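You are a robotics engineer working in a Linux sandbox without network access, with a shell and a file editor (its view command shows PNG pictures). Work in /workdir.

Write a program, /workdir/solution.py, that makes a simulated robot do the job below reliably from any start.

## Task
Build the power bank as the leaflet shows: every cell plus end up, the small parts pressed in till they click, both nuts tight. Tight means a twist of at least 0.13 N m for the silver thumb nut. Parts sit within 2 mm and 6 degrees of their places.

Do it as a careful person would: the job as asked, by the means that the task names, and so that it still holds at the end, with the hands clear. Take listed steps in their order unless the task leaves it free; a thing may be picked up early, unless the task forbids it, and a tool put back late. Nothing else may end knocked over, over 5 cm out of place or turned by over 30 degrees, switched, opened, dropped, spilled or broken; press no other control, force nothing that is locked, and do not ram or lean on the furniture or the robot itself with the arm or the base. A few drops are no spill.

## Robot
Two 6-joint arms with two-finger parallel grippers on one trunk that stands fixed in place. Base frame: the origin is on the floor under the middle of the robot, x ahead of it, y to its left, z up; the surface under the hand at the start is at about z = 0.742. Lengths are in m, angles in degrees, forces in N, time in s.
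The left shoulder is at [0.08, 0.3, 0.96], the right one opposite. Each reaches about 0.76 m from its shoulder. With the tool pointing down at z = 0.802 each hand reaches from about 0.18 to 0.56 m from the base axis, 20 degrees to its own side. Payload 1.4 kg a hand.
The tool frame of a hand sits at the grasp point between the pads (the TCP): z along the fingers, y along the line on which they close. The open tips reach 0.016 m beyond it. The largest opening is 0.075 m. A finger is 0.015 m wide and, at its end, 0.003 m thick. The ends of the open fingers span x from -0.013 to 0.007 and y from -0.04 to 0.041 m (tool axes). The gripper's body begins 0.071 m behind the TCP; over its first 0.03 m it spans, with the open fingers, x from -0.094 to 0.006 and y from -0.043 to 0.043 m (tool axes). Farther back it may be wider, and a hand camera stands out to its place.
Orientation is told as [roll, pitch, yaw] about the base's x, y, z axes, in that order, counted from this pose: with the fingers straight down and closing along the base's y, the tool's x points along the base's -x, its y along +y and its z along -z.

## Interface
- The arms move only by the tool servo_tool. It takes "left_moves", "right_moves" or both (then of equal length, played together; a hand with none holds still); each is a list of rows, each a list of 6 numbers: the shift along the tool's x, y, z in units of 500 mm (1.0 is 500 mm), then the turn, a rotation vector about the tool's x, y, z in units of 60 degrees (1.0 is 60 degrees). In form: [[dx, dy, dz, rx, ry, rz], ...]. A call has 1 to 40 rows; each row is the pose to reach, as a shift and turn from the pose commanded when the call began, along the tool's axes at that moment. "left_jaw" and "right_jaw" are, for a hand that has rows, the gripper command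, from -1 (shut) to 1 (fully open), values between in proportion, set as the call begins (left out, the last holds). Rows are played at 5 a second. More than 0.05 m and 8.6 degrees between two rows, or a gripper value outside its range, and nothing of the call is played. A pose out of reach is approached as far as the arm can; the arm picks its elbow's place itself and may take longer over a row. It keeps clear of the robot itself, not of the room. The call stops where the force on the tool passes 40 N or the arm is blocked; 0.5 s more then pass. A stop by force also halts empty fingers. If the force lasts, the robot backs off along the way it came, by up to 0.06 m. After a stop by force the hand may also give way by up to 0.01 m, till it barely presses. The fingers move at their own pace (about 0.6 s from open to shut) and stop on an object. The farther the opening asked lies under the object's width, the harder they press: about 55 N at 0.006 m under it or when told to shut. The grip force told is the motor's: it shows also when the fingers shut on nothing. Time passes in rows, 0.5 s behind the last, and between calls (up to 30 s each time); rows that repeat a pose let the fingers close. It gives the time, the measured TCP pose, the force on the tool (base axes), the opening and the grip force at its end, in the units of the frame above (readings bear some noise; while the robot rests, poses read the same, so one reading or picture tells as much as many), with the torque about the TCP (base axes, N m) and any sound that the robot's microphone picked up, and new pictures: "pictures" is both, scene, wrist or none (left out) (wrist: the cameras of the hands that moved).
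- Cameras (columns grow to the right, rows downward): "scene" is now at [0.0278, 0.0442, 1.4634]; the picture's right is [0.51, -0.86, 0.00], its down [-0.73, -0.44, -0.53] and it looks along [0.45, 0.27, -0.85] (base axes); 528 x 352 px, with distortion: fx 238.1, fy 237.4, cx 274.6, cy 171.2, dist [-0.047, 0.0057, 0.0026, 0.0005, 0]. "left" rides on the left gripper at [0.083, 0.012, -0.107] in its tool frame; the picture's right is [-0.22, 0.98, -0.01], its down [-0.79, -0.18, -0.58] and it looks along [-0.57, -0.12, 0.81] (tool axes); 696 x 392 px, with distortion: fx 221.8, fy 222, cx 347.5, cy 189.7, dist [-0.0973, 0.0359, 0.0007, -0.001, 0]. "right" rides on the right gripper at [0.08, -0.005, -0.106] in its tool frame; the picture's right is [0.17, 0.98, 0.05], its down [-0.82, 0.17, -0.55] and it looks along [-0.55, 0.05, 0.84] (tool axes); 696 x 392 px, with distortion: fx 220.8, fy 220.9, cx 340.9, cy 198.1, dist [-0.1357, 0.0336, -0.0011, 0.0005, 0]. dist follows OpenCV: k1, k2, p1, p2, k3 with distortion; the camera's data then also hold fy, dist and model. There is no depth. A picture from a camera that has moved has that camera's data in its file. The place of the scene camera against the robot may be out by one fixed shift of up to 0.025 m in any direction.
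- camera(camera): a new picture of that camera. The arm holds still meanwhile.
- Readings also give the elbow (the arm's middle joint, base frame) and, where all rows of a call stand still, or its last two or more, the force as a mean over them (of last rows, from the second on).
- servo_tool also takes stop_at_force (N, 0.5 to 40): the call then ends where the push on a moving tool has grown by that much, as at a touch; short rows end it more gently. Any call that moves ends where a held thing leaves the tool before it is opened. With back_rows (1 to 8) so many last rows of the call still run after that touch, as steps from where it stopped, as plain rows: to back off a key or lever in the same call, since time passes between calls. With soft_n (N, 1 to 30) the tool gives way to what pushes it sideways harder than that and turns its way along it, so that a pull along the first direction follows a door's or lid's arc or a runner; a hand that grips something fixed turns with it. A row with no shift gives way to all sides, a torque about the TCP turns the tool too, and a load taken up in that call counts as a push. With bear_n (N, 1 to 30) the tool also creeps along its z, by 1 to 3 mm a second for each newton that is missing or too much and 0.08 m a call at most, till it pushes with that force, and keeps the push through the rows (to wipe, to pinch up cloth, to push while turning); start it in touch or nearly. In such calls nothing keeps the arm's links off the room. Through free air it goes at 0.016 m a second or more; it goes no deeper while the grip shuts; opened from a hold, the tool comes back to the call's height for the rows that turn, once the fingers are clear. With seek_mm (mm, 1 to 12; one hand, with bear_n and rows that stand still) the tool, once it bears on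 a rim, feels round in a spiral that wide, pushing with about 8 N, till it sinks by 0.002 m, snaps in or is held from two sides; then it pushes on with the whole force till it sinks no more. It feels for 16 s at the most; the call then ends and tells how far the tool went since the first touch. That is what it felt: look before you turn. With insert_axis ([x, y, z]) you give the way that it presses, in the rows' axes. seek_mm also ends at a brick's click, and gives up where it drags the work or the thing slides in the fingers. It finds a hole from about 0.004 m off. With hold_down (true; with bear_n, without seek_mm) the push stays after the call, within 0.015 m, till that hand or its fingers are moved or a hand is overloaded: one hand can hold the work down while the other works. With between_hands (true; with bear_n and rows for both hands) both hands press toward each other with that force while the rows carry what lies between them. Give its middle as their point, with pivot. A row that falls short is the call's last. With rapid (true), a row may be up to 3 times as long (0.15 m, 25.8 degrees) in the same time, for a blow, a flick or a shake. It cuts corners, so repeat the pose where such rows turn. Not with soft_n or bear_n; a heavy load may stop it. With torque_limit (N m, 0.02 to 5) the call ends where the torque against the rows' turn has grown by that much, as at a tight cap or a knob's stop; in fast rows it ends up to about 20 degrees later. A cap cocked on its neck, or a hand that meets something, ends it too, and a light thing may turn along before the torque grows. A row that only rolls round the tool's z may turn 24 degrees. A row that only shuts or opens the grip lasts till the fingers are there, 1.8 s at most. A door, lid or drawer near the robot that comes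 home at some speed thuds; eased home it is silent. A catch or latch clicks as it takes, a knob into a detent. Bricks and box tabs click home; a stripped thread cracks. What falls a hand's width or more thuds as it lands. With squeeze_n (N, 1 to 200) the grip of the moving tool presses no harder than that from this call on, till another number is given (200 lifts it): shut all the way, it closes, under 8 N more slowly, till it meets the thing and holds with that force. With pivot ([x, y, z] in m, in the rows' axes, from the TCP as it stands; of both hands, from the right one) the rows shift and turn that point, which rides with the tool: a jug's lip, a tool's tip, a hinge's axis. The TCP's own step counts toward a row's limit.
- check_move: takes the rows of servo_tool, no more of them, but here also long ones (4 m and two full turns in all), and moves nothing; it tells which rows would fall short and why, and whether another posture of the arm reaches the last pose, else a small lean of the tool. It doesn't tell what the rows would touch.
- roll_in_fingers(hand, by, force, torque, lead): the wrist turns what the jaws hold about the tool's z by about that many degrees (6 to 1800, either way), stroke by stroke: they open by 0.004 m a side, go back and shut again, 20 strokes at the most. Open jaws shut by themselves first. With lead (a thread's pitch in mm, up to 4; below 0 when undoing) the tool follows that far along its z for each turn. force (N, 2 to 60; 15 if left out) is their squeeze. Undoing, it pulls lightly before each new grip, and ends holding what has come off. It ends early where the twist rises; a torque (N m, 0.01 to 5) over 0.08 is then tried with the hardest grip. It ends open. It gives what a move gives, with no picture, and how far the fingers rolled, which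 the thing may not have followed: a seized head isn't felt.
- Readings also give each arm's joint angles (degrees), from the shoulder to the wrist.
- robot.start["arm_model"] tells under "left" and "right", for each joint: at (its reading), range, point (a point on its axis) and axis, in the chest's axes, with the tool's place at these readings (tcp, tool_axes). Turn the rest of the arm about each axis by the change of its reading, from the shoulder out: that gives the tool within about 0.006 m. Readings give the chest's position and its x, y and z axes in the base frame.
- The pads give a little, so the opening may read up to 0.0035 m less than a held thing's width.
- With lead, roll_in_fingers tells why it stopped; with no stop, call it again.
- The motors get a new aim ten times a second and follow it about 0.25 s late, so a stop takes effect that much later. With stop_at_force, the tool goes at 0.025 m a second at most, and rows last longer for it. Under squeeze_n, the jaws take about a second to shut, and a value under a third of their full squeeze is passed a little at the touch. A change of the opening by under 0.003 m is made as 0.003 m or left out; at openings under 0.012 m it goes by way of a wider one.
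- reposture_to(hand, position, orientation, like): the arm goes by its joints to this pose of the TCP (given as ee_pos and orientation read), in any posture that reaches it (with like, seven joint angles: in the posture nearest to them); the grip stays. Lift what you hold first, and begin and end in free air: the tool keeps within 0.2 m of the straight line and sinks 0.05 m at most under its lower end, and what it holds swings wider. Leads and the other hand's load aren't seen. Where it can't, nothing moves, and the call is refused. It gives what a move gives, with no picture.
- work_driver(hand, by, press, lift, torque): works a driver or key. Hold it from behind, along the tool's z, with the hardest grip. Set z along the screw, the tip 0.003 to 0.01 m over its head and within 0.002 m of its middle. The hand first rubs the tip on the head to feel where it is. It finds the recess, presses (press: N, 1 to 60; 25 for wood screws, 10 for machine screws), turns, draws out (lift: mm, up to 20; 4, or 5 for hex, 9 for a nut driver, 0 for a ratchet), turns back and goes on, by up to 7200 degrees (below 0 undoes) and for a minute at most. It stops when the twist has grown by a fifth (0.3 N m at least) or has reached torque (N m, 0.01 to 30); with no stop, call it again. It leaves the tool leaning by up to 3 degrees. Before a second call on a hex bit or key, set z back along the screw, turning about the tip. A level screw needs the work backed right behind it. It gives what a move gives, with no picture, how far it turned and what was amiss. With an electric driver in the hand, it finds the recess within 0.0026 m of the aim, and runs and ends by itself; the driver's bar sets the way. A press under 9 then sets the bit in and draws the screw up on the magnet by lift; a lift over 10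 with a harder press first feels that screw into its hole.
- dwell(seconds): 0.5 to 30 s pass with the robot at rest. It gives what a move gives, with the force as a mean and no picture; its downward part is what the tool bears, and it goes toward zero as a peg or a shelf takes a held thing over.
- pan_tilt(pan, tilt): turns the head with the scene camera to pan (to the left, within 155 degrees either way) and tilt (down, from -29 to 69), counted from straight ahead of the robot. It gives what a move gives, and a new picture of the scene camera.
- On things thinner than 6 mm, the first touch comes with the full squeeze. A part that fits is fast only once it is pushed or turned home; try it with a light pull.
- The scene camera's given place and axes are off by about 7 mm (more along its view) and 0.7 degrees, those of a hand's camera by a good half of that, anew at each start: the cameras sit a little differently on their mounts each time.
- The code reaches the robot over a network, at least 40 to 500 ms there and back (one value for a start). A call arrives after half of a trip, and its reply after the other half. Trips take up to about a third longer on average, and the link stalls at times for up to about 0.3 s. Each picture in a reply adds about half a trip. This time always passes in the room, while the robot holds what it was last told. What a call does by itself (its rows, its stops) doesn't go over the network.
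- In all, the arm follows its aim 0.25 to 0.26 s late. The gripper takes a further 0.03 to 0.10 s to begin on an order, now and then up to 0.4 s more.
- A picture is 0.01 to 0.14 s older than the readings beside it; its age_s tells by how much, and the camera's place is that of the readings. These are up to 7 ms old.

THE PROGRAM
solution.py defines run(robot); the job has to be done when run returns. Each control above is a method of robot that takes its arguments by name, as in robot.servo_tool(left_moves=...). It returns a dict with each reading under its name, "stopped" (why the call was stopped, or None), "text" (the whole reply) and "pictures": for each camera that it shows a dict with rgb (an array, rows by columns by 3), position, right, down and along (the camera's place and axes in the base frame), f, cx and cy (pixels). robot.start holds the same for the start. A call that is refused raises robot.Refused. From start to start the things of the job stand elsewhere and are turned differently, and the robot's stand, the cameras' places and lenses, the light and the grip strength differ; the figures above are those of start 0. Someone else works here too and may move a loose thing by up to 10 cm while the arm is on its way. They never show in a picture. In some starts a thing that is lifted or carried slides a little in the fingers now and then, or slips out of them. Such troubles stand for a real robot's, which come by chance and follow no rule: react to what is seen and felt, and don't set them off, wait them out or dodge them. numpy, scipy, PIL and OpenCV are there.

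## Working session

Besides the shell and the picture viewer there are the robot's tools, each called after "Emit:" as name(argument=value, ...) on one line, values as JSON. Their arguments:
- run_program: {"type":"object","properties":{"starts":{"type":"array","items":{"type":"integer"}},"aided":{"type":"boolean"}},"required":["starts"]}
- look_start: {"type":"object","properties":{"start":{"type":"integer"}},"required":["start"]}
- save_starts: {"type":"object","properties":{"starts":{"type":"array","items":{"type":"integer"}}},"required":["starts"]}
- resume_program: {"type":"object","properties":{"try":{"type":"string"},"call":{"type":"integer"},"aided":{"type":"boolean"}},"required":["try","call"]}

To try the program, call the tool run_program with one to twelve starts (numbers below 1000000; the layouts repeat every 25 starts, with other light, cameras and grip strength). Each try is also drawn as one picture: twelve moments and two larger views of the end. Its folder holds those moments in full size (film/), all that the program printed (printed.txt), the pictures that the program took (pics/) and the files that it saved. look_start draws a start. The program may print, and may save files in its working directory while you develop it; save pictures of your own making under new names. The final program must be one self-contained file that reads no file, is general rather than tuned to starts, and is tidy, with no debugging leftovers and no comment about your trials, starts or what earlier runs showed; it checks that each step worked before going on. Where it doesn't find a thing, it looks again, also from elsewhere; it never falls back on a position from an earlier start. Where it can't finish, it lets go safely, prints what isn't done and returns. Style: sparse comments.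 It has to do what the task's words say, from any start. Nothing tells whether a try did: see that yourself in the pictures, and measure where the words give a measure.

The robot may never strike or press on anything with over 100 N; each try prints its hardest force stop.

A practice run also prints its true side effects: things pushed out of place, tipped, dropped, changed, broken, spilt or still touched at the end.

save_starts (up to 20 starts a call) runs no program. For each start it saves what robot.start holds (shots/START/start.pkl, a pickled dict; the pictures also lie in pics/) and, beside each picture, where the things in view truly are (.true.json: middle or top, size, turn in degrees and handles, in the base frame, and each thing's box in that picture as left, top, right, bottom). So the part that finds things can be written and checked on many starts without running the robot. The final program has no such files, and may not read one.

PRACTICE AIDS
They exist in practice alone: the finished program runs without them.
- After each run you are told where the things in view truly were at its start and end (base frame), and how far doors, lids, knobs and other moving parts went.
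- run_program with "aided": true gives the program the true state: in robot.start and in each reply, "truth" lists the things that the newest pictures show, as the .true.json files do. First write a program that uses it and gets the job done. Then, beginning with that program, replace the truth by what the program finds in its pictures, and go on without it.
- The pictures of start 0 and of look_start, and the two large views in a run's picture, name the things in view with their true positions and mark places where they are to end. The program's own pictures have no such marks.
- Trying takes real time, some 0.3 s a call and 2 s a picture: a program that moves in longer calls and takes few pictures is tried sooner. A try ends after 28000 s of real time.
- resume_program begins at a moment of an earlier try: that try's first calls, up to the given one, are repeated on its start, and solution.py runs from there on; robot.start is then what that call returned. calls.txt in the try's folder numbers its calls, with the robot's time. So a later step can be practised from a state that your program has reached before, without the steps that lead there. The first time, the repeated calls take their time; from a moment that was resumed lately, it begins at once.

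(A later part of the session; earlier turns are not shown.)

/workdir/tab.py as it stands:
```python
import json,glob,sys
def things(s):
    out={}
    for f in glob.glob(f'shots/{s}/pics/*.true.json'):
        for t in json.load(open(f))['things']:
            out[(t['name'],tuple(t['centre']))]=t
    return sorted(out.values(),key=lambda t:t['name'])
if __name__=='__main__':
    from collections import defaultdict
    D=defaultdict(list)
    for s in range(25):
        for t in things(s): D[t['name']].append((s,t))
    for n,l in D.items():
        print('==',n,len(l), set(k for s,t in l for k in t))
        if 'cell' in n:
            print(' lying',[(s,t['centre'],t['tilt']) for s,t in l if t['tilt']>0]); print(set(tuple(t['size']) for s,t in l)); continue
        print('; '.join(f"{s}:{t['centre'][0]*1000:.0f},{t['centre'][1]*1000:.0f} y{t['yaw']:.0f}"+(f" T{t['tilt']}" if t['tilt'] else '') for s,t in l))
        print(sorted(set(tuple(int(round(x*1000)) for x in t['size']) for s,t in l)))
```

Emit:
run_program(starts=[3], aided=true)

```text
start 3: the program ran to its end; ended at 6 s after 2 calls; force stops 0; side effects: none; picture: runs/004_start3/film.png
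truly, at the start (base frame, m): pink round cell middle [0.544, 0.504, 0.782], turned -107.0 degrees; pink round cell middle [0.536, 0.28, 0.787], turned 163.0 degrees; pink round cell middle [0.331, 0.328, 0.782], turned 155.0 degrees; pink round cell middle [0.419, 0.228, 0.757], turned -86.0 degrees; green round cell middle [0.532, 0.385, 0.787], turned 33.0 degrees; green round cell middle [0.534, 0.333, 0.787], turned 89.0 degrees; green round cell middle [0.415, 0.485, 0.782], turned 17.0 degrees; green round cell middle [0.287, 0.263, 0.782], turned -122.0 degrees; teal case sleeve middle [0.64, 0.39, 0.784], turned -97.0 degrees; yellow contact plate middle [0.614, -0.047, 0.761], turned 91.0 degrees; black top plate middle [0.622, 0.209, 0.762], turned -90.0 degrees; blue charge board middle [0.544, -0.015, 0.761], turned 86.0 degrees; white port block middle [0.353, 0.076, 0.755], turned -72.0 degrees; square lamp chip middle [0.553, -0.157, 0.761], turned -106.0 degrees; silver thumb nut middle [0.667, -0.003, 0.754], turned -139.0 degrees; silver thumb nut middle [0.396, 0.139, 0.754], turned 143.0 degrees
truly, at the end (base frame, m): pink round cell middle [0.544, 0.504, 0.782], turned -107.0 degrees; pink round cell middle [0.536, 0.28, 0.787], turned 163.0 degrees; pink round cell middle [0.331, 0.328, 0.782], turned 155.0 degrees; pink round cell middle [0.419, 0.228, 0.757], turned -86.0 degrees; green round cell middle [0.532, 0.385, 0.787], turned 33.0 degrees; green round cell middle [0.534, 0.333, 0.787], turned 89.0 degrees; green round cell middle [0.415, 0.485, 0.782], turned 17.0 degrees; green round cell middle [0.287, 0.263, 0.782], turned -122.0 degrees; teal case sleeve middle [0.64, 0.39, 0.784], turned -97.0 degrees; yellow contact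 plate middle [0.614, -0.047, 0.761], turned 91.0 degrees; black top plate middle [0.622, 0.209, 0.762], turned -90.0 degrees; blue charge board middle [0.544, -0.015, 0.761], turned 86.0 degrees; white port block middle [0.353, 0.076, 0.755], turned -72.0 degrees; square lamp chip middle [0.553, -0.157, 0.761], turned -106.0 degrees; silver thumb nut middle [0.667, -0.003, 0.754], turned -139.0 degrees; silver thumb nut middle [0.396, 0.139, 0.754], turned 143.0 degrees
 'centre': [0.544, 0.504, 0.782], 'size': [0.019, 0.019, 0.068], 'yaw': -107.0, 'tilt': 0, 'foot_top_z': [0.747, 0.816]}, {'name': 'pink round cell', 'centre': [0.536, 0.28, 0.787], 'size': [0.019, 0.019, 0.068], 'yaw': 163.0, 'tilt': 0, 'foot_top_z': [0.753, 0.821]}, {'name': 'pink round cell', 'centre': [0.331, 0.328, 0.782], 'size': [0.019, 0.019, 0.068], 'yaw': 155.0, 'tilt': 0, 'foot_top_z': [0.747, 0.816]}, {'name': 'pink round cell', 'centre': [0.419, 0.228, 0.757], 'size': [0.019, 0.019, 0.068], 'yaw': -86.0, 'tilt': 90, 'foot_top_z': [0.744, 0.77]}, {'name': 'green round cell', 'centre': [0.532, 0.385, 0.787], 'size': [0.019, 0.019, 0.068], 'yaw': 33.0, 'tilt': 0, 'foot_top_z': [0.753, 0.821]}, {'name': 'green round cell', 'centre': [0.534, 0.333, 0.787], 'size': [0.019, 0.019, 0.068], 'yaw': 89.0, 'tilt': 0, 'foot_top_z': [0.753, 0.821]}, {'name': 'green round cell', 'centre': [0.415, 0.485, 0.782], 'size': [0.019, 0.019, 0.068], 'yaw': 17.0, 'tilt': 0, 'foot_top_z': [0.747, 0.816]}, {'name': 'green round cell', 'centre': [0.287, 0.263, 0.782], 'size': [0.019, 0.019, 0.068], 'yaw': -122.0, 'tilt': 0, 'foot_top_z': [0.747, 0.816]}, {'name': 'teal case sleeve', 'centre': [0.64, 0.39, 0.784], 'size': [0.122, 0.057, 0.073], 'yaw': -97.0, 'tilt': 0, 'foot_top_z': [0.747, 0.821]}, {'name': 'yellow contact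 plate', 'centre': [0.614, -0.047, 0.761], 'size': [0.111, 0.046, 0.006], 'yaw': 91.0, 'tilt': 0, 'foot_top_z': [0.758, 0.764]}, {'name': 'black top plate', 'centre': [0.622, 0.209, 0.762], 'size': [0.122, 0.057, 0.006], 'yaw': -90.0, 'tilt': 0, 'foot_top_z': [0.759, 0.766]}, {'name': 'blue charge board', 'centre': [0.544, -0.015, 0.761], 'size': [0.074, 0.038, 0.006], 'yaw': 86.0, 'tilt': 0, 'foot_top_z': [0.758, 0.764]}, {'name': 'white port block', 'centre': [0.353, 0.076, 0.755], 'size': [0.017, 0.032, 0.016], 'yaw': -72.0, 'tilt': 0, 'foot_top_z': [0.747, 0.763]}, {'name': 'square lamp chip', 'centre': [0.553, -0.157, 0.761], 'size': [0.019, 0.019, 0.006], 'yaw': -106.0, 'tilt': 0, 'foot_top_z': [0.758, 0.764]}, {'name': 'silver thumb nut', 'centre': [0.667, -0.003, 0.754], 'size': [0.021, 0.021, 0.014], 'yaw': -139.0, 'tilt': 0, 'foot_top_z': [0.747, 0.761]}, {'name': 'silver thumb nut', 'centre': [0.396, 0.139, 0.754], 'size': [0.021, 0.021, 0.014], 'yaw': 143.0, 'tilt': 0, 'foot_top_z': [0.747, 0.761]}]}
[0.62 0.25 1.  ] [0, -70, 0] -> [0.6152, 0.2514, 0.9995] [-0.6, -69.4, 0.5] [-2.0, -0.7, -0.1] None [6.6, 20.0, 0.0, 102.9, -12.2, 96.2, 2.5]
```

```bash
cd /workdir; ls -R runs/004_start3; cut -c1-900 runs/004_start3/printed.txt; cat runs/004_start3/calls.txt | cut -c1-300
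```

```text
runs/004_start3:
calls.txt
film
film.png
pics
printed.txt
solution.py

runs/004_start3/film:
00_0s.png
01_0s.png
02_3s.png
03_3s.png
04_3s.png
05_3s.png
06_6s.png
07_6s.png
08_6s.png
09_6s.png
10_6s.png
11_6s.png

runs/004_start3/pics:
000_left.json
000_left.png
000_right.json
000_right.png
000_scene.json
000_scene.png
001_left.json
001_left.png
001_scene.json
001_scene.png
002_left.json
002_left.png
002_scene.json
002_scene.png
/workdir/runs/004_start3 ['.link', 'solution.py', 'printed.txt', 'pics'] 3.13.15 (main, Aug  5 2026, 12:25:43) [GCC 15.3.0]
['Refused', 'start']
[{'name': 'pink round cell', 'centre': [0.544, 0.504, 0.782], 'size': [0.019, 0.019, 0.068], 'yaw': -107.0, 'tilt': 0, 'foot_top_z': [0.747, 0.816]}, {'name': 'pink round cell', 'centre': [0.536, 0.28, 0.787], 'size': [0.019, 0.019, 0.068], 'yaw': 163.0, 'tilt': 0, 'foot_top_z': [0.753, 0.821]}, {'name': 'pink round cell', 'centre': [0.331, 0.328, 0.782], 'size': [0.019, 0.019, 0.068], 'yaw': 155.0, 'tilt': 0, 'foot_top_z': [0.747, 0.816]}, {'name': 'pink round cell', 'centre': [0.419, 0.228, 0.757], 'size': [0.019, 0.019, 0.068], 'yaw': -86.0, 'tilt': 90, 'foot_top_z': [0.744, 0.77]}, {'name': 'green round cell', 'centre': [0.532, 0.385, 0.787], 'size': [0.019, 0.019, 0.068], 'yaw': 33.0, 'tilt': 0, 'foot_top_z': [0.753, 0.821]}, {'name': 'green round cell', 'centre': [0.534, 0.333, 0.787], 'size': [0.019, 0.019, 0.068], 'yaw': 89.0, 'tilt': 0, 'foot_top_z': [0.753, 0.821]}, {'name': 'g
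[0.5  0.25 0.98] [0, -45, 0] -> [0.5006, 0.2505, 0.9865] [-0.8, -45.3, 0.7] [0.3, 0.6, 1.2] None [7.8, 7.5, 0.0, 104.3, 23.2, 95.2, 6.0]
time: 3.1
left_ee_pos: [0.5006, 0.2505, 0.9865]
left_orientation: [-0.8, -45.3, 0.7]
left_force: [0.3, 0.6, 1.2]
left_mean force: [-0.21, 0.41, 1.07]
left_ft_torque: [-0.05, 0.03, -0.02]
left_finger_gap: 0.075
left_gripper_force: 0.1
left_joint angles: [7.8, 7.5, 0.0, 104.3, 23.2, 95.2, 6.0]
left_elbow: [0.1141, 0.2931, 1.222]
right_ee_pos: [0.3121, -0.3629, 0.9731]
right_orientation: [-0.8, 0.6, -0.3]
right_force: [-0.3, 1.4, -0.4]
right_mean force: [-0.01, 0.03, 0.26]
right_ft_torque: [-0.01, -0.01, -0.01]
right_finger_gap: 0.075
right_gripper_force: 0.2
right_joint angles: [-11.5, 7.1, 0.0, 98.8, 74.6, 90.9, -11.3]
right_elbow: [0.1112, -0.31, 1.2221]
left joints allow a turn about the tool's z of: [120.0, -110.0]
chest position: [0.0, -0.0001, 0.9601]
chest axes: [[1.0, 0.0, 0.0], [0.0, 1.0, 0.0], [0.0, 0.0, 1.0]]
head pan, tilt: [21.0, 59.0]
{'stopped': None, 'time': 3.1, 'left_ee_pos': [0.5006, 0.2505, 0.9865], 'left_orientation': [-0.8, -45.3, 0.7], 'left_force': [0.3, 0.6, 1.2], 'left_mean force': [-0.21, 0.41, 1.07], 'left_ft_torque': [-0.05, 0.03, -0.02], 'left_finger_gap': 0.075, 'left_gripper_force': 0.1, 'left_joint angles': [7.8, 7.5, 0.0, 104.3, 23.2, 95.2, 6.0], 'left_elbow': [0.1141, 0.2931, 1.222], 'right_ee_pos': [0.3121, -0.3629, 0.9731], 'right_orientation': [-0.8, 0.6, -0.3], 'right_force': [-0.3, 1.4, -0.4], 'right_mean force': [-0.01, 0.03, 0.26], 'right_ft_torque': [-0.01, -0.01, -0.01], 'right_finger_gap': 0.075, 'right_gripper_force': 0.2, 'right_joint angles': [-11.5, 7.1, 0.0, 98.8, 74.6, 90.9, -11.3], 'right_elbow': [0.1112, -0.31, 1.2221], "left joints allow a turn about the tool's z of": [120.0, -110.0],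 'chest position': [0.0, -0.0001, 0.9601], 'chest axes': [[1.0, 0.0, 0.0], [0.0, 1.0, 0.0], [0.0
[0.62 0.25 1.  ] [0, -70, 0] -> [0.6152, 0.2514, 0.9995] [-0.6, -69.4, 0.5] [-2.0, -0.7, -0.1] None [6.6, 20.0, 0.0, 102.9, -12.2, 96.2, 2.5]
1 3.1 s servo_tool
2 5.6 s servo_tool
```

View /workdir/runs/004_start3/film.png

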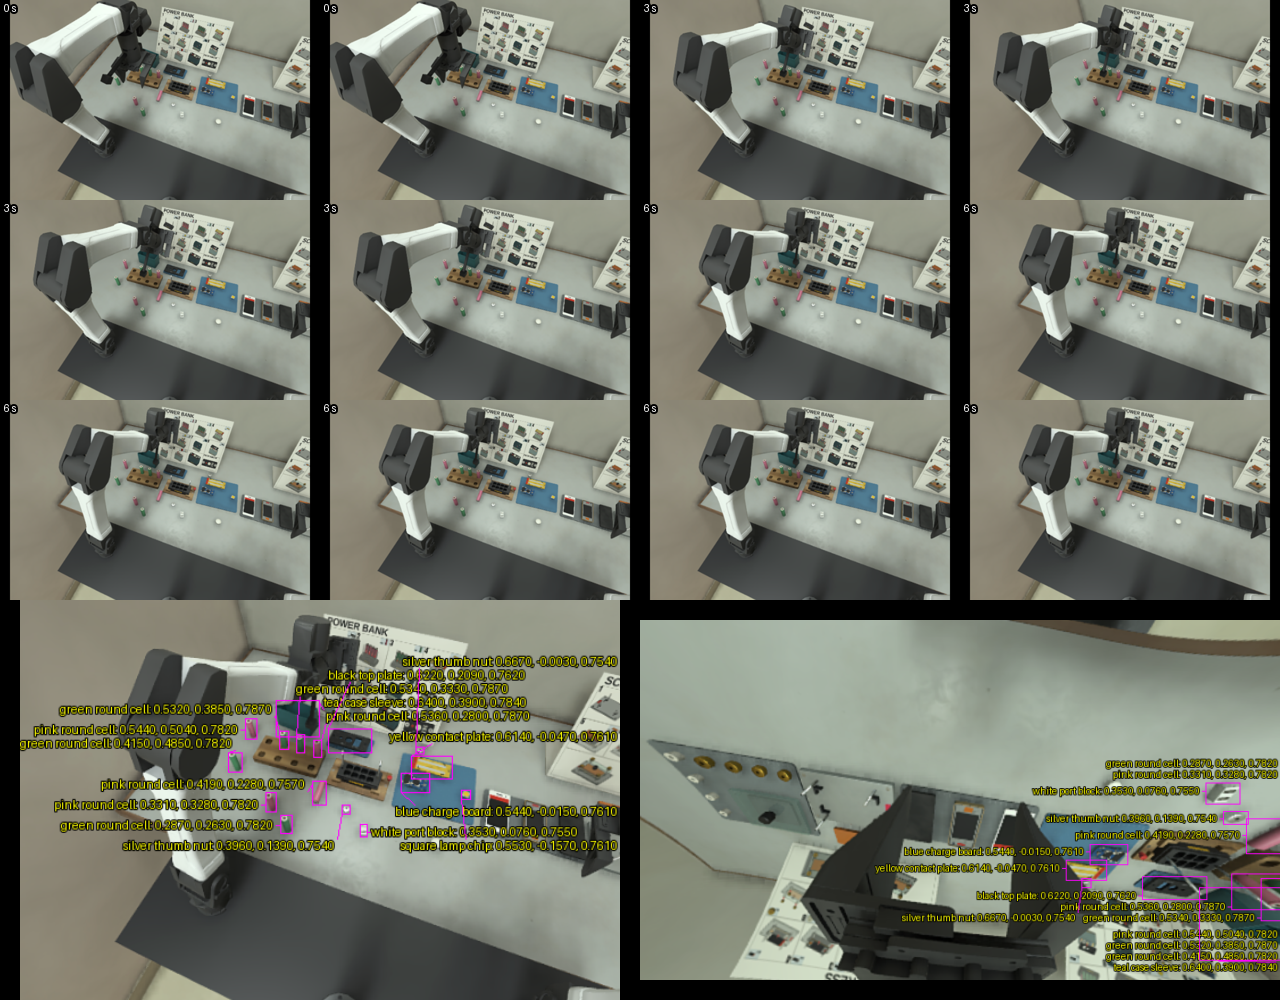

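```bash
cd /workdir; cat > mont.py <<'E'
import sys,cv2,numpy as np
# usage: mont.py out scale cols [-r] files...
out=sys.argv[1];sc=float(sys.argv[2]);cols=int(sys.argv[3]);fs=sys.argv[4:]
rot=False;crop=None
while fs[0].startswith('-'):
    if fs[0]=='-r': rot=True
    elif fs[0].startswith('-c'): crop=[int(x) for x in fs[0][2:].split(',')]
    fs=fs[1:]
ims=[]
for f in fs:
    im=cv2.imread(f)
    if crop: im=im[crop[1]:crop[3],crop[0]:crop[2]]
    if rot: im=np.ascontiguousarray(im[::-1,::-1])
    im=cv2.resize(im,None,fx=sc,fy=sc,interpolation=cv2.INTER_CUBIC if sc>1 else cv2.INTER_AREA)
    cv2.putText(im,f.split('/')[-1][:-4],(3,14),0,0.5,(0,255,255),1)
    ims.append(im)
H=max(i.shape[0] for i in ims);W=max(i.shape[1] for i in ims)
rows=(len(ims)+cols-1)//cols
M=np.zeros((H*rows,W*cols,3),np.uint8)
for k,i in enumerate(ims): M[k//cols*H:k//cols*H+i.shape[0],k%cols*W:k%cols*W+i.shape[1]]=i
cv2.imwrite(out,M)
E
python3 mont.py v/a.png 2 1 -r runs/004_start3/pics/00[12]_left.png
```

```text
(no output)
```

View /workdir/v/a.png

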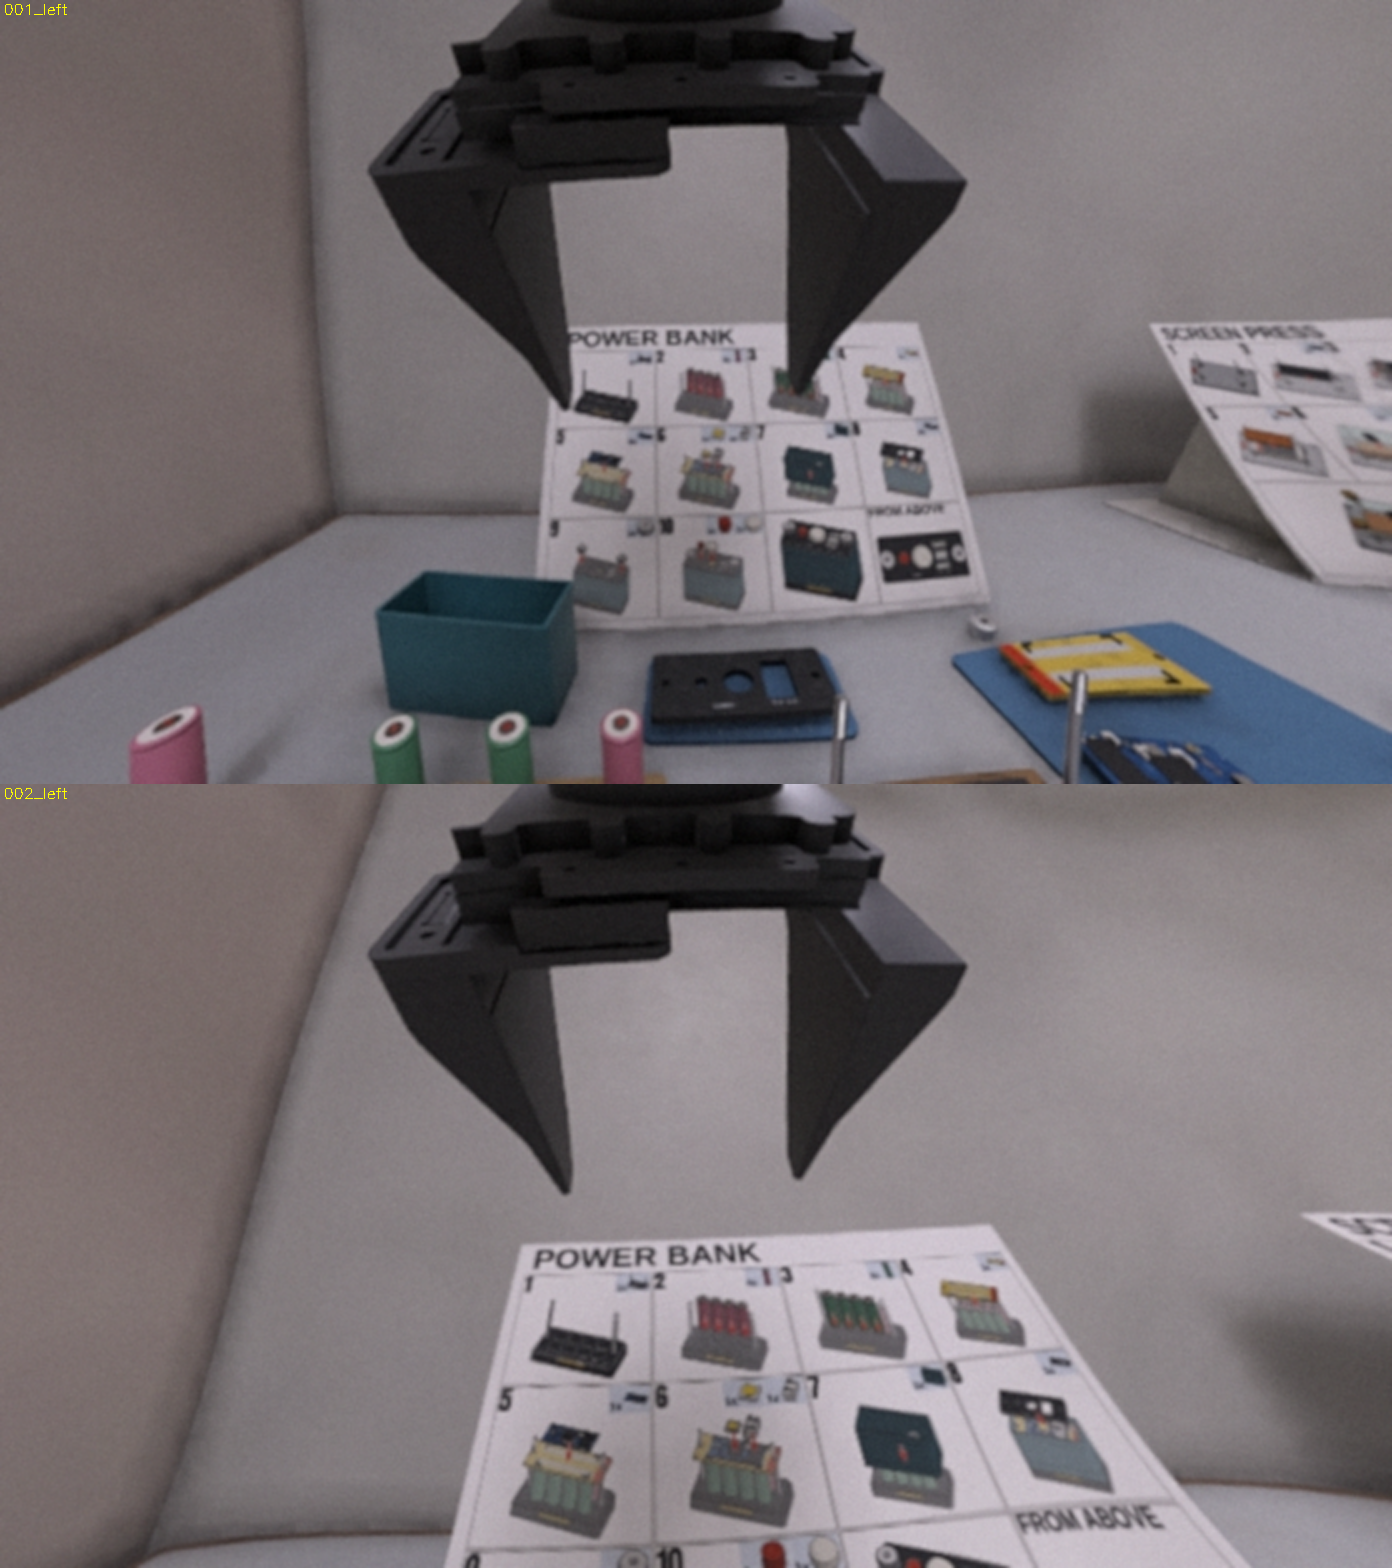

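```bash
cd /workdir; df -h . | tail -1; python3 - <<'E'
import pickle,numpy as np,cv2
for s in range(25):
    d=pickle.load(open(f'shots/{s}/start.pkl','rb'))
    o=[]
    for c in('left','right','scene'):
        g=cv2.cvtColor(d['pictures'][c]['rgb'],cv2.COLOR_RGB2GRAY).astype(np.float32)
        a=np.hypot(cv2.Sobel(g,-1,1,0),cv2.Sobel(g,-1,0,1));g2=cv2.GaussianBlur(g,(0,0),2);b=np.hypot(cv2.Sobel(g2,-1,1,0),cv2.Sobel(g2,-1,0,1))
        n=np.median(abs(g-cv2.GaussianBlur(g,(0,0),1.5)))*1.48
        o.append(f"{c} sh{np.percentile(a,99.5)/np.percentile(b,99.5):.2f} n{n:.1f} f{d['pictures'][c]['f']:.0f}")
    m=d['arm_model']['left'];P=np.array(m['point']);A=np.array(m['axis'])
    T=np.array(m['tool_axes']);
    print(s,*o,d['head pan, tilt'],np.round([np.linalg.norm(P[3]-P[1]),np.linalg.norm(P[4]-P[3]),np.linalg.norm(np.cross(P[5]-P[4],A[5])),*(T@(m['tcp']-P[4]))],4),P[0],d['chest position'][2])
E
```

```text
/dev/vda        252G  1.4G   80G   2% /
0 left sh1.93 n1.9 f222 right sh2.33 n1.9 f221 scene sh2.27 n2.7 f238 [30.9, 58.3] [0.264  0.2522 0.074  0.044  0.0005 0.2403] [ 0.06    0.3    -0.0409] 0.9599
1 left sh2.10 n1.0 f212 right sh2.30 n2.0 f222 scene sh2.44 n1.7 f218 [27.7, 55.9] [ 0.264   0.2523  0.074   0.0434 -0.0004  0.2403] [ 0.06    0.3    -0.0409] 0.9601
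2 left sh2.54 n1.3 f220 right sh2.78 n1.8 f209 scene sh2.27 n1.1 f228 [6.2, 58.6] [ 0.264   0.2522  0.074   0.0441 -0.0004  0.2402] [ 0.06    0.3    -0.0409] 0.9599
3 left sh1.83 n1.6 f222 right sh1.91 n1.7 f236 scene sh2.94 n2.8 f268 [21.0, 59.0] [ 0.264   0.2522  0.0741  0.0441 -0.0005  0.2404] [ 0.06    0.3    -0.0409] 0.9601
4 left sh1.89 n1.0 f210 right sh2.17 n1.9 f218 scene sh2.37 n2.3 f287 [-7.5, 60.6] [ 0.264   0.2523  0.074   0.0442 -0.0004  0.2403] [ 0.06    0.3    -0.0409] 0.9599
5 left sh2.49 n0.9 f196 right sh2.16 n1.8 f212 scene sh2.69 n1.9 f242 [5.7, 60.1] [ 0.264   0.2523  0.074   0.0431 -0.0007  0.2403] [ 0.06    0.3    -0.0409] 0.96
6 left sh2.25 n0.9 f195 right sh2.07 n1.2 f196 scene sh2.33 n2.4 f246 [5.4, 58.2] [ 0.264   0.2523  0.074   0.0436 -0.0003  0.2403] [ 0.06    0.3    -0.0409] 0.9599
7 left sh2.15 n1.0 f203 right sh1.94 n1.7 f214 scene sh2.46 n2.8 f272 [7.9, 59.4] [ 0.264   0.2523  0.074   0.0434 -0.0007  0.2403] [ 0.06    0.3    -0.0409] 0.9602
8 left sh1.77 n1.0 f231 right sh2.02 n2.6 f208 scene sh2.73 n1.5 f230 [-23.8, 61.9] [ 0.264   0.2522  0.074   0.0435 -0.0008  0.2402] [ 0.06    0.3    -0.0409] 0.9599
9 left sh2.20 n2.2 f189 right sh2.26 n0.9 f203 scene sh2.74 n1.2 f254 [3.9, 60.1] [ 0.264   0.2522  0.0741  0.0435 -0.0007  0.2403] [ 0.06    0.3    -0.0409] 0.9601
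10 left sh1.97 n1.7 f214 right sh1.95 n0.9 f168 scene sh2.36 n2.0 f222 [9.7, 56.6] [ 0.264   0.2522  0.0739  0.044  -0.0005  0.2403] [ 0.06    0.3    -0.0409] 0.9599
11 left sh2.46 n1.1 f235 right sh2.16 n2.6 f188 scene sh2.36 n1.1 f229 [-21.6, 59.3] [0.264  0.2523 0.074  0.0436 0.0005 0.2402] [ 0.06    0.3    -0.0409] 0.96
12 left sh2.18 n2.2 f213 right sh2.31 n2.7 f200 scene sh2.27 n2.8 f264 [-4.9, 59.7] [ 0.264   0.2522  0.074   0.0442 -0.0005  0.2403] [ 0.06    0.3    -0.0409] 0.9599
13 left sh1.82 n0.8 f178 right sh2.29 n2.4 f230 scene sh2.47 n2.9 f265 [15.6, 59.5] [ 0.264   0.2522  0.074   0.0439 -0.0008  0.2403] [ 0.06    0.3    -0.0409] 0.9599
14 left sh1.83 n1.8 f202 right sh2.22 n1.0 f186 scene sh2.56 n2.3 f251 [-0.1, 58.8] [ 0.264   0.2523  0.0739  0.0442 -0.0006  0.2403] [ 0.06    0.3    -0.0409] 0.9599
15 left sh2.09 n0.9 f246 right sh2.20 n1.8 f362 scene sh2.77 n2.1 f248 [-11.9, 59.5] [ 0.264   0.2523  0.074   0.0435 -0.0006  0.2403] [ 0.06    0.3    -0.0409] 0.96
16 left sh2.01 n1.0 f238 right sh2.62 n1.8 f200 scene sh2.31 n1.3 f265 [-9.1, 61.8] [ 2.640e-01  2.522e-01  7.400e-02  4.410e-02 -2.000e-04  2.403e-01] [ 0.06    0.3    -0.0409] 0.96
17 left sh2.22 n2.0 f212 right sh2.24 n1.7 f210 scene sh2.24 n2.2 f283 [-29.9, 53.1] [ 0.264   0.2522  0.074   0.0436 -0.0011  0.2403] [ 0.06    0.3    -0.0409] 0.96
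18 left sh1.98 n1.8 f211 right sh1.79 n2.6 f189 scene sh2.67 n1.5 f263 [23.8, 60.1] [ 0.264   0.2522  0.074   0.0438 -0.0006  0.2403] [ 0.06    0.3    -0.0409] 0.9599
19 left sh1.88 n1.8 f212 right sh2.10 n1.5 f207 scene sh2.94 n1.4 f243 [8.7, 57.3] [ 0.264   0.2523  0.0741  0.0438 -0.0005  0.2403] [ 0.06    0.3    -0.0409] 0.9599
20 left sh2.33 n1.1 f247 right sh2.27 n1.4 f172 scene sh2.52 n2.6 f214 [13.4, 55.1] [ 0.264   0.2523  0.074   0.0435 -0.0006  0.2403] [ 0.06    0.3    -0.0409] 0.9601
21 left sh1.86 n0.9 f242 right sh2.16 n1.1 f185 scene sh2.86 n2.7 f272 [30.1, 60.5] [0.264  0.2523 0.074  0.044  0.0007 0.2402] [ 0.06    0.3    -0.0409] 0.96
22 left sh2.42 n1.4 f216 right sh2.24 n1.8 f188 scene sh3.05 n1.6 f258 [-5.0, 57.1] [ 0.264   0.2522  0.074   0.0442 -0.0008  0.2404] [ 0.06    0.3    -0.0409] 0.9599
23 left sh2.36 n0.9 f244 right sh2.07 n1.7 f234 scene sh2.48 n2.9 f224 [13.6, 53.5] [ 0.264   0.2522  0.074   0.044  -0.0005  0.2403] [ 0.06    0.3    -0.0409] 0.96
24 left sh2.69 n2.0 f234 right sh2.29 n0.9 f189 scene sh2.32 n1.6 f260 [0.3, 60.0] [0.264  0.2522 0.074  0.0439 0.0006 0.2404] [ 0.06    0.3    -0.0409] 0.96
```

Emit:
save_starts(starts=[25,28,47,53,1003,50003])

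```text
shots/25: start.pkl, pics/000_scene.true.json, pics/000_right.true.json, pics/000_left.true.json
shots/28: start.pkl, pics/000_scene.true.json, pics/000_right.true.json, pics/000_left.true.json
shots/47: start.pkl, pics/000_scene.true.json, pics/000_right.true.json, pics/000_left.true.json
shots/53: start.pkl, pics/000_scene.true.json, pics/000_right.true.json, pics/000_left.true.json
shots/1003: start.pkl, pics/000_scene.true.json, pics/000_right.true.json, pics/000_left.true.json
shots/50003: start.pkl, pics/000_scene.true.json, pics/000_right.true.json, pics/000_left.true.json
```

```bash
cd /workdir; python3 - <<'E'
from tab import things
import pickle,cv2,numpy as np
for s in (3,28,53,1003,50003,0,25,22,47):
    print(s,'; '.join(f"{t['name'].split()[-1][:4]} {t['centre'][0]*1000:.0f},{t['centre'][1]*1000:.0f},{t['centre'][2]*1000:.0f} y{t['yaw']:.0f}"+(f" T{t['tilt']}" if t['tilt'] else '') for t in things(s) if 'green' not in t['name']), things(s)[0]['size'])
ims=[]
for s in range(25):
    d=pickle.load(open(f'shots/{s}/start.pkl','rb'));p=d['pictures']['scene']
    K=np.array([[p['f'],0,p['cx']],[0,p['fy'],p['cy']],[0,0,1]])
    z=min(t['foot_top_z'][0] for t in things(s))
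    X,Y=np.meshgrid(np.arange(0.85,0.1,-0.003),np.arange(0.8,-0.7,-0.003),indexing='ij')
    P=np.stack([X,Y,X*0+z],-1).reshape(-1,3)-p['position'];C=P@np.array([p['right'],p['down'],p['along']]).T
    uv=cv2.projectPoints(C,np.zeros(3),np.zeros(3),K,p['dist'])[0].reshape(*X.shape,2).astype(np.float32)
    im=cv2.remap(p['rgb'][...,::-1].copy(),uv[...,0],uv[...,1],cv2.INTER_CUBIC);cv2.putText(im,str(s),(3,20),0,0.7,(0,255,255),2);ims.append(im)
ims=ims[1:]
cv2.imwrite('v/a.png',np.vstack([np.hstack(ims[i:i+4]) for i in range(0,24,4)]))
E
```

```text
3 plat 622,209,762 y-90; boar 544,-15,761 y86; cell 544,504,782 y-107; cell 536,280,787 y163; cell 331,328,782 y155; cell 419,228,757 y-86 T90; nut 667,-3,754 y-139; nut 396,139,754 y143; chip 553,-157,761 y-106; slee 640,390,784 y-97; bloc 353,76,755 y-72; plat 614,-47,761 y91 [0.122, 0.057, 0.006]
28 plat 622,209,762 y-90; boar 544,-15,761 y86; cell 544,504,782 y-107; cell 536,280,787 y163; cell 331,328,782 y155; cell 419,228,757 y-86 T90; nut 667,-3,754 y-139; nut 396,139,754 y143; chip 553,-157,761 y-106; slee 640,390,784 y-97; bloc 353,76,755 y-72; plat 614,-47,761 y91 [0.122, 0.057, 0.006]
53 plat 622,209,762 y-90; boar 544,-15,761 y86; cell 544,504,782 y-107; cell 536,280,787 y163; cell 331,328,782 y155; cell 419,228,757 y-86 T90; nut 667,-3,754 y-139; nut 396,139,754 y143; chip 553,-157,761 y-106; slee 640,390,784 y-97; bloc 353,76,755 y-72; plat 614,-47,761 y91 [0.122, 0.057, 0.006]
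1003 plat 622,209,762 y-90; boar 544,-15,761 y86; cell 544,504,782 y-107; cell 536,280,787 y163; cell 331,328,782 y155; cell 419,228,757 y-86 T90; nut 667,-3,754 y-139; nut 396,139,754 y143; chip 553,-157,761 y-106; slee 640,390,784 y-97; bloc 353,76,755 y-72; plat 614,-47,761 y91 [0.122, 0.057, 0.006]
50003 plat 622,209,762 y-90; boar 544,-15,761 y86; cell 544,504,782 y-107; cell 536,280,787 y163; cell 331,328,782 y155; cell 419,228,757 y-86 T90; nut 667,-3,754 y-139; nut 396,139,754 y143; chip 553,-157,761 y-106; slee 640,390,784 y-97; bloc 353,76,755 y-72; plat 614,-47,761 y91 [0.122, 0.057, 0.006]
0 plat 616,225,755 y-63; boar 503,68,756 y88; cell 352,479,772 y-164; cell 628,405,772 y-110; cell 410,459,777 y-52; cell 336,253,772 y-50; nut 388,141,748 y63; nut 366,198,748 y-158; chip 522,-65,756 y122; slee 583,472,775 y-2; bloc 703,37,749 y-147; plat 574,48,756 y-74 [0.11, 0.051, 0.006]
25 plat 616,225,755 y-63; boar 503,68,756 y88; cell 352,479,772 y-164; cell 628,405,772 y-110; cell 410,459,777 y-52; cell 336,253,772 y-50; nut 388,141,748 y63; nut 366,198,748 y-158; chip 522,-65,756 y122; slee 583,472,775 y-2; bloc 703,37,749 y-147; plat 574,48,756 y-74 [0.11, 0.051, 0.006]
22 plat 616,57,752 y-96; boar 468,-131,750 y-104; cell 660,330,771 y110; cell 467,235,777 y-125; cell 493,282,777 y165; cell 363,131,771 y-22; nut 439,-120,747 y-68 T180; nut 306,-237,744 y-47; chip 416,-248,750 y-143; slee 651,232,774 y53; bloc 385,-15,745 y-44; plat 517,-185,750 y-110 [0.123, 0.057, 0.006]
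47 plat 616,57,752 y-96; boar 468,-131,750 y-104; cell 660,330,771 y110; cell 467,235,777 y-125; cell 493,282,777 y165; cell 363,131,771 y-22; nut 439,-120,747 y-68 T180; nut 306,-237,744 y-47; chip 416,-248,750 y-143; slee 651,232,774 y53; bloc 385,-15,745 y-44; plat 517,-185,750 y-110 [0.123, 0.057, 0.006]
```

View /workdir/v/a.png

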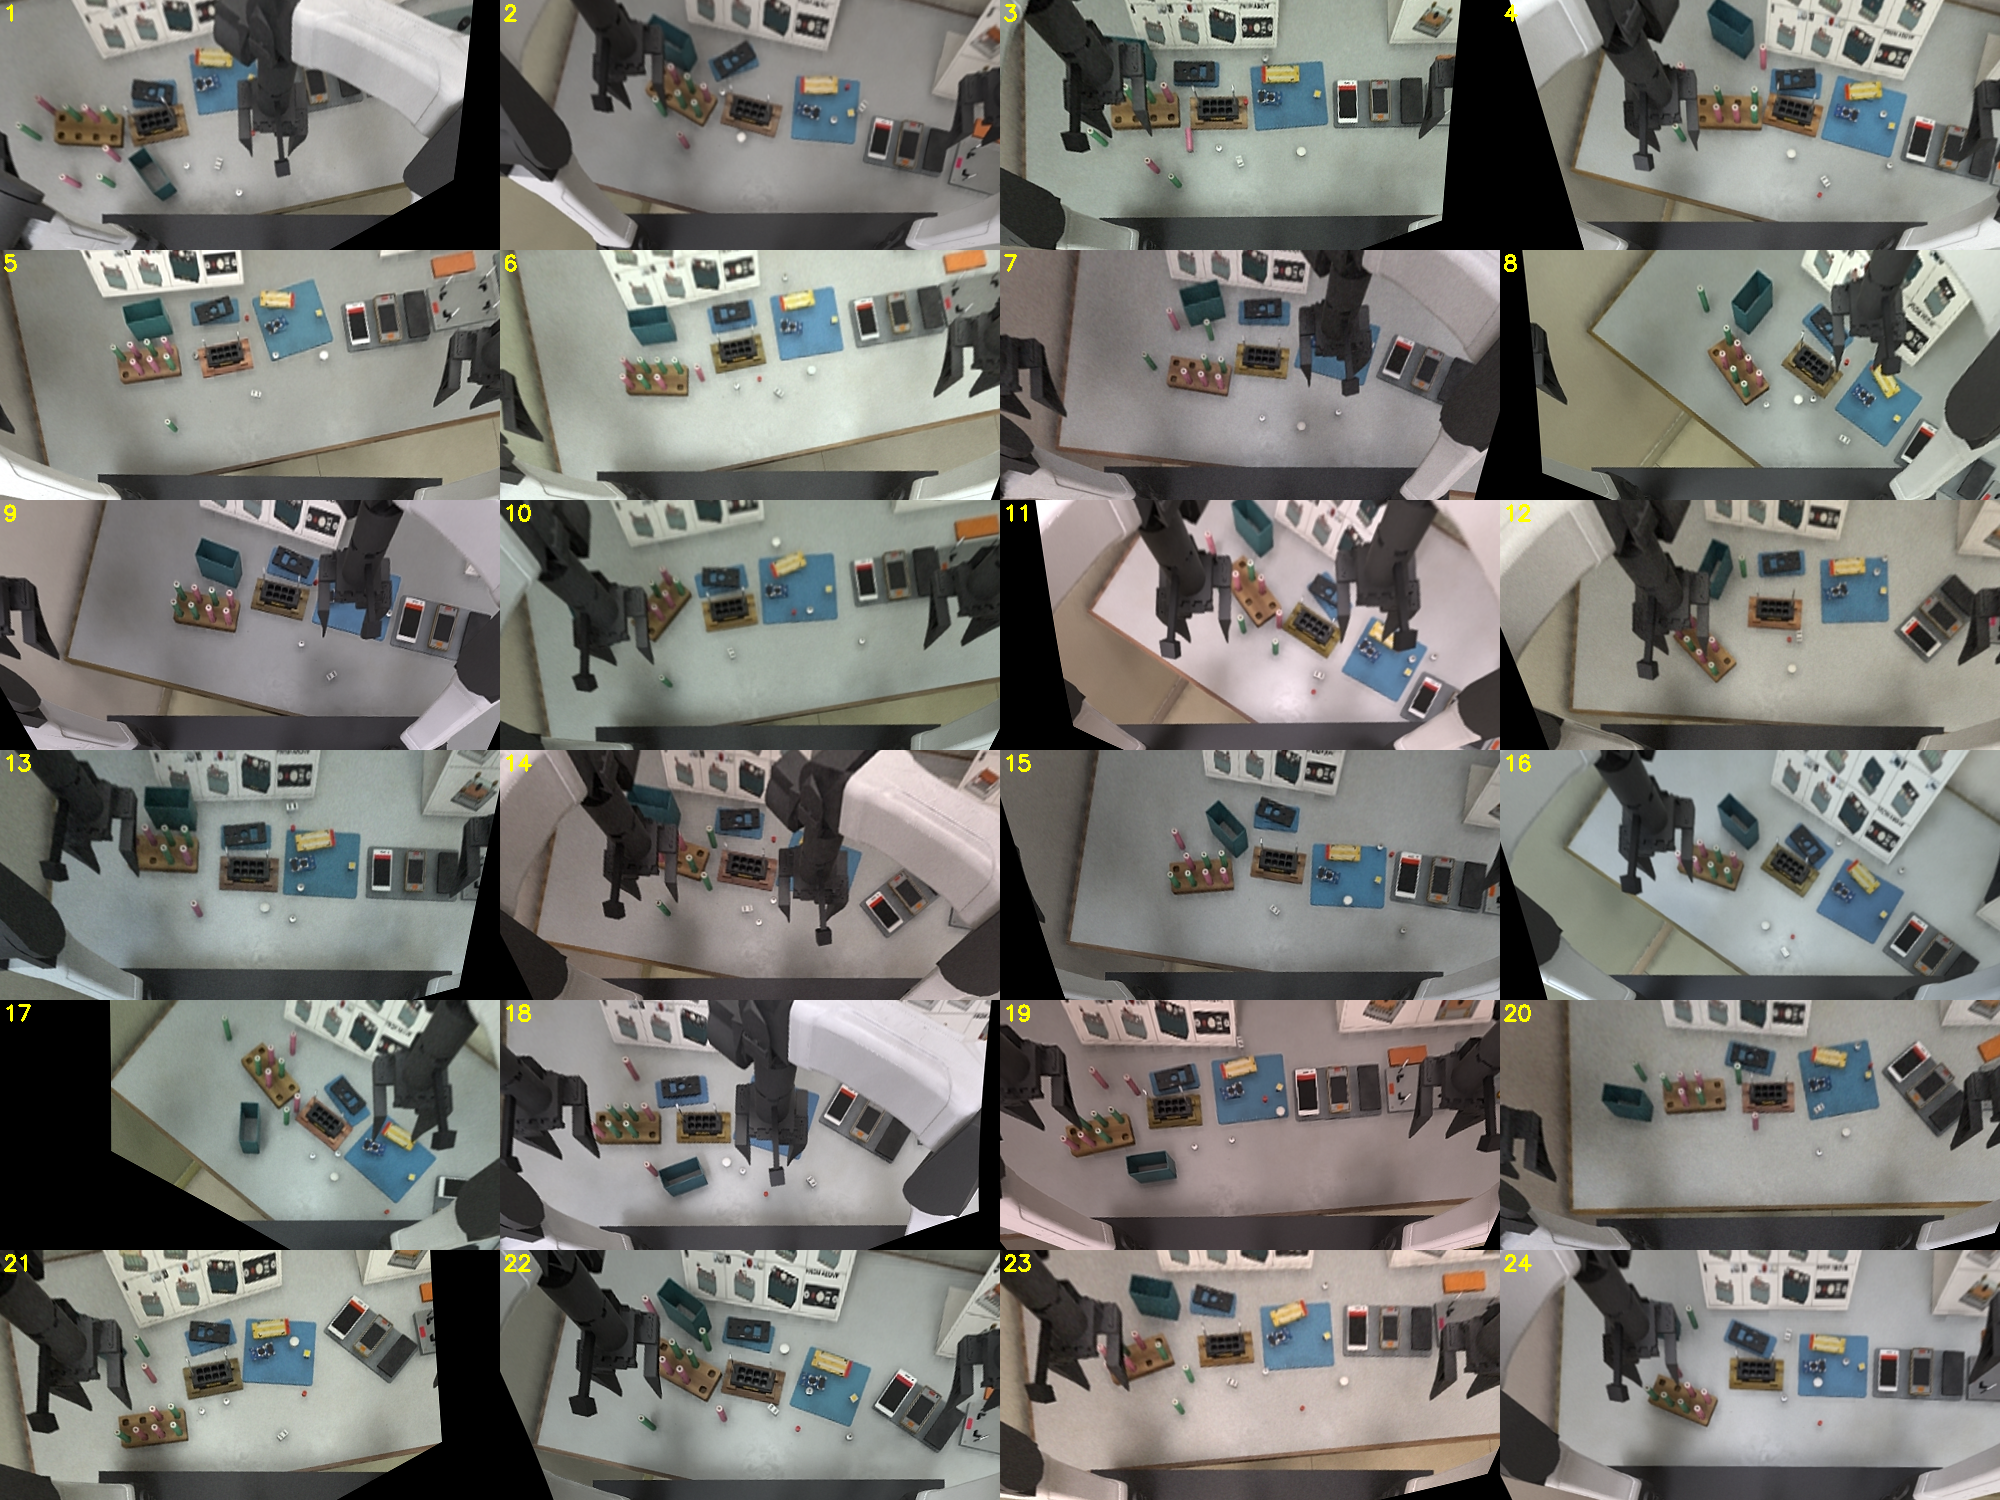

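```bash
mkdir -p /workdir/dev; cd /workdir; cat > dev/lib0.py <<'E'
import numpy as np, cv2, json, pickle
from scipy.spatial.transform import Rotation as Rot
R0=np.diag([-1.,1,-1])
D=np.radians
def Rx(a): c,s=np.cos(a),np.sin(a); return np.array([[1,0,0],[0,c,-s],[0,s,c]])
def Ry(a): c,s=np.cos(a),np.sin(a); return np.array([[c,0,s],[0,1,0],[-s,0,c]])
def Rz(a): c,s=np.cos(a),np.sin(a); return np.array([[c,-s,0],[s,c,0],[0,0,1]])
def pose(R=np.eye(3),p=(0,0,0)):
    T=np.eye(4);T[:3,:3]=R;T[:3,3]=p;return T
def inv(T): return pose(T[:3,:3].T,-T[:3,:3].T@T[:3,3])
def rpy2R(o): return Rot.from_euler('xyz',o,degrees=True).as_matrix()@R0
BASE={'left':np.array([0.06,0.3,0.96]),'right':np.array([0.06,-0.3,0.96])}
L1,L2,A2,L4,L5,OFF=0.264,np.hypot(0.245,0.06),np.arctan2(0.06,0.245),0.074,0.1663,0.044
# own sign convention: yaw about +z, pitches about +y, q5 about x, q6 about tool z
def fk(h,q):
    a2=q[1];a3=a2+q[2]-A2;a4=q[1]+q[2]+q[3]
    r=0.02+L1*np.sin(a2)+L2*np.sin(a3)+L4*np.sin(a4);z=L1*np.cos(a2)+L2*np.cos(a3)+L4*np.cos(a4)
    R=Rz(q[0])@Ry(a4)@Rx(q[4])@Rz(q[5])
    return pose(R,BASE[h]+[r*np.cos(q[0]),r*np.sin(q[0]),z]+R@[OFF,0,L5])
def ik(h,T):
    R=T[:3,:3];W=T[:3,3]-R@[OFF,0,L5]-BASE[h]
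    q1=np.arctan2(W[1],W[0]);M=Rz(-q1)@R
    q5=-np.arcsin(M[1,2]);q6=np.arctan2(M[1,0],M[1,1]);a4=np.arctan2(M[0,2],M[2,2])%(2*np.pi)
    r=np.hypot(W[0],W[1])-0.02-L4*np.sin(a4);z=W[2]-L4*np.cos(a4)
    c=(r*r+z*z-L1*L1-L2*L2)/(2*L1*L2)
    if abs(c)>0.985: return None
    e=np.arccos(c);a2=np.arctan2(r,z)-np.arctan2(L2*np.sin(e),L1+L2*c)
    q=np.array([q1,a2,e+A2,a4-a2-e-A2,q5,q6])
    if abs(q[3])>D(86) or abs(q5)>D(85) or abs(q6)>D(116) or q[2]>D(172): return None
    return q
def readq(h,r):
    a=r[h+'_joint angles'];s=1 if h=='right' else -1
    return D([s*a[0],a[1],a[3],a[4],s*(a[5]-90),s*a[6]])
def readT(h,r): return pose(rpy2R(r[h+'_orientation']),r[h+'_ee_pos'])
def tool(yaw,tilt,roll=0): return Rz(D(yaw))@Ry(-D(tilt))@R0@Rz(D(roll))
class Bot:
    def __init__(s,robot):
        s.r=robot;s.last=robot.start;s.cmd={h:readT(h,s.last) for h in BASE};s.n=0;s.log=open('log.jsonl','w');s.npic=0
        s.note('start',{},s.last)
    def note(s,name,kw,r):
        d={k:v for k,v in r.items() if k not in('pictures','arm_model')};d['call']=name;d['n']=s.n
        d['kw']={k:v for k,v in kw.items() if 'moves' not in k};d['cmd']={h:T.tolist() for h,T in s.cmd.items()}
        d['pics']=list(r.get('pictures') or [])
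        s.log.write(json.dumps(d)+'\n');s.log.flush()
    def call(s,name,**kw):
        r=getattr(s.r,name)(**kw);s.n+=1
        if 'left_ee_pos' in r: s.last=r
        s.note(name,kw,r);return r
    def T(s,h): return readT(h,s.last)
    def q(s,h): return readq(h,s.last)
    def rows(s,h,Ts):
        out=[]
        for T in Ts:
            d=inv(s.cmd[h])@T;out.append([float(x) for x in list(d[:3,3]/0.5)+list(Rot.from_matrix(d[:3,:3]).as_rotvec(degrees=True)/60)])
        return out
    def play(s,h,Ts,**kw):
        while Ts:
            part,Ts=Ts[:40],Ts[40:];rows=s.rows(h,part);s.cmd[h]=part[-1]
            r=s.call('servo_tool',**{h+'_moves':rows},**(kw if not Ts else {}))
            if r['stopped']: print('STOP',s.n,r['stopped']);s.cmd[h]=s.T(h);break
        return r
    def line(s,A,B,step=0.03,ang=7):
        rv=Rot.from_matrix(A[:3,:3].T@B[:3,:3]).as_rotvec();d=B[:3,3]-A[:3,3]
        n=int(max(np.linalg.norm(d)/step,np.linalg.norm(rv)/D(ang)))+1
        return [pose(A[:3,:3]@Rot.from_rotvec(rv*k/n).as_matrix(),A[:3,3]+d*k/n) for k in range(1,n+1)]
    def jline(s,h,A,B):
        qa,qb=ik(h,A),ik(h,B)
        if qa is None or qb is None: return s.line(A,B)
        for n in range(1,200):
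            Ts=[fk(h,qa+(qb-qa)*k/n) for k in range(n+1)]
            if all(np.linalg.norm(a[:3,3]-b[:3,3])<0.035 and Rot.from_matrix(a[:3,:3].T@b[:3,:3]).magnitude()<D(7) for a,b in zip(Ts,Ts[1:])): return Ts[1:]
    def go(s,h,T,hold=1,**kw): return s.play(h,s.jline(h,s.cmd[h],T)+[T]*hold,**kw)
    def hop(s,h,T,z=0.9,**kw):
        def up(T):
            q=ik(h,T)
            if q is None: return T
            while min(fk(h,q)[2,3],(fk(h,q)@[0.1,0,-0.1,1])[2]-0.01)<z: q[1]-=0.02;q[3]=min(q[3]+0.01,D(85))
            return fk(h,q)
        a,b=up(s.cmd[h]),up(T)
        return s.play(h,s.jline(h,s.cmd[h],a)+s.jline(h,a,b)+s.jline(h,b,T)+[T],**kw)
E
cat > solution.py <<'E'
import sys; sys.path.insert(0,'/workdir/dev')
from lib0 import *
def run(robot):
    b=Bot(robot);tr={t['name']:t for t in robot.start['truth']}
    for h in BASE: print(h,np.round((inv(fk(h,b.q(h)))@b.T(h)),4))
    z0=tr['teal case sleeve']['foot_top_z'][0]
    print(robot.check_move(right_moves=[[0,0,0.1,0,0,0],[-1.2,0,0,0,0,0]])['text'])
    def view(h,p,yaw,tilt,at=(0.02,0,0.06),clear=0.04,z=0.89):
        R=tool(yaw,tilt);T=pose(R,np.array(p)-R@at)
        low=min((T@[0,0,0.016,1])[2],(T@[0.085,0,-0.11,1])[2]-0.035)
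        T[2,3]+=max(0,z0+clear-low)
        if ik(h,T) is None: print('no ik',p,yaw,tilt);return
        b.hop(h,T,z=z,pictures='wrist');print(b.n,p,yaw,tilt)
    b.go('left',pose(tool(60,10),[0.2,0.55,1.0]))
    for n in('yellow contact plate','blue charge board','square lamp chip','white port block'):
        c=tr[n]['centre']
        view('right',c,10,25,(0.03,0,0.04));view('right',c,10,50,(0.08,0,0.0),0.06)
    for yaw,tilt in((0,30),(30,25),(70,25),(30,50)):
        view('right',[0.50,0.045,z0+0.02],yaw,tilt,(0.06,0,0.08),0.13)
    view('right',tr['black top plate']['centre'],30,55,(0.1,0,0.06),0.13)
    for y in(-0.1,0.0,0.1):
        for x,z,t in((0.66,0.88,55),(0.70,0.95,65)):
            T=pose(tool(0,t),[x+0.1*y-0.3*max(y,0),y,z])
            if ik('right',T) is None: print('no ik leaflet',x,y);continue
            b.hop('right',T,pictures='wrist');print(b.n,'leaflet')
    b.hop('right',pose(tool(-60,10),[0.2,-0.55,1.0]),pictures='scene')
    for y in(0.2,0.1,0.0):
        for x,z,t in((0.68,0.88,58),(0.72,0.95,68)):
            T=pose(tool(-15,t),[x+0.1*y,y,z])
            if ik('left',T) is None: print('no ik leaflet',x,y);continue
            b.hop('left',T,pictures='wrist');print(b.n,'leaflet')
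E
```

```text
(no output)
```

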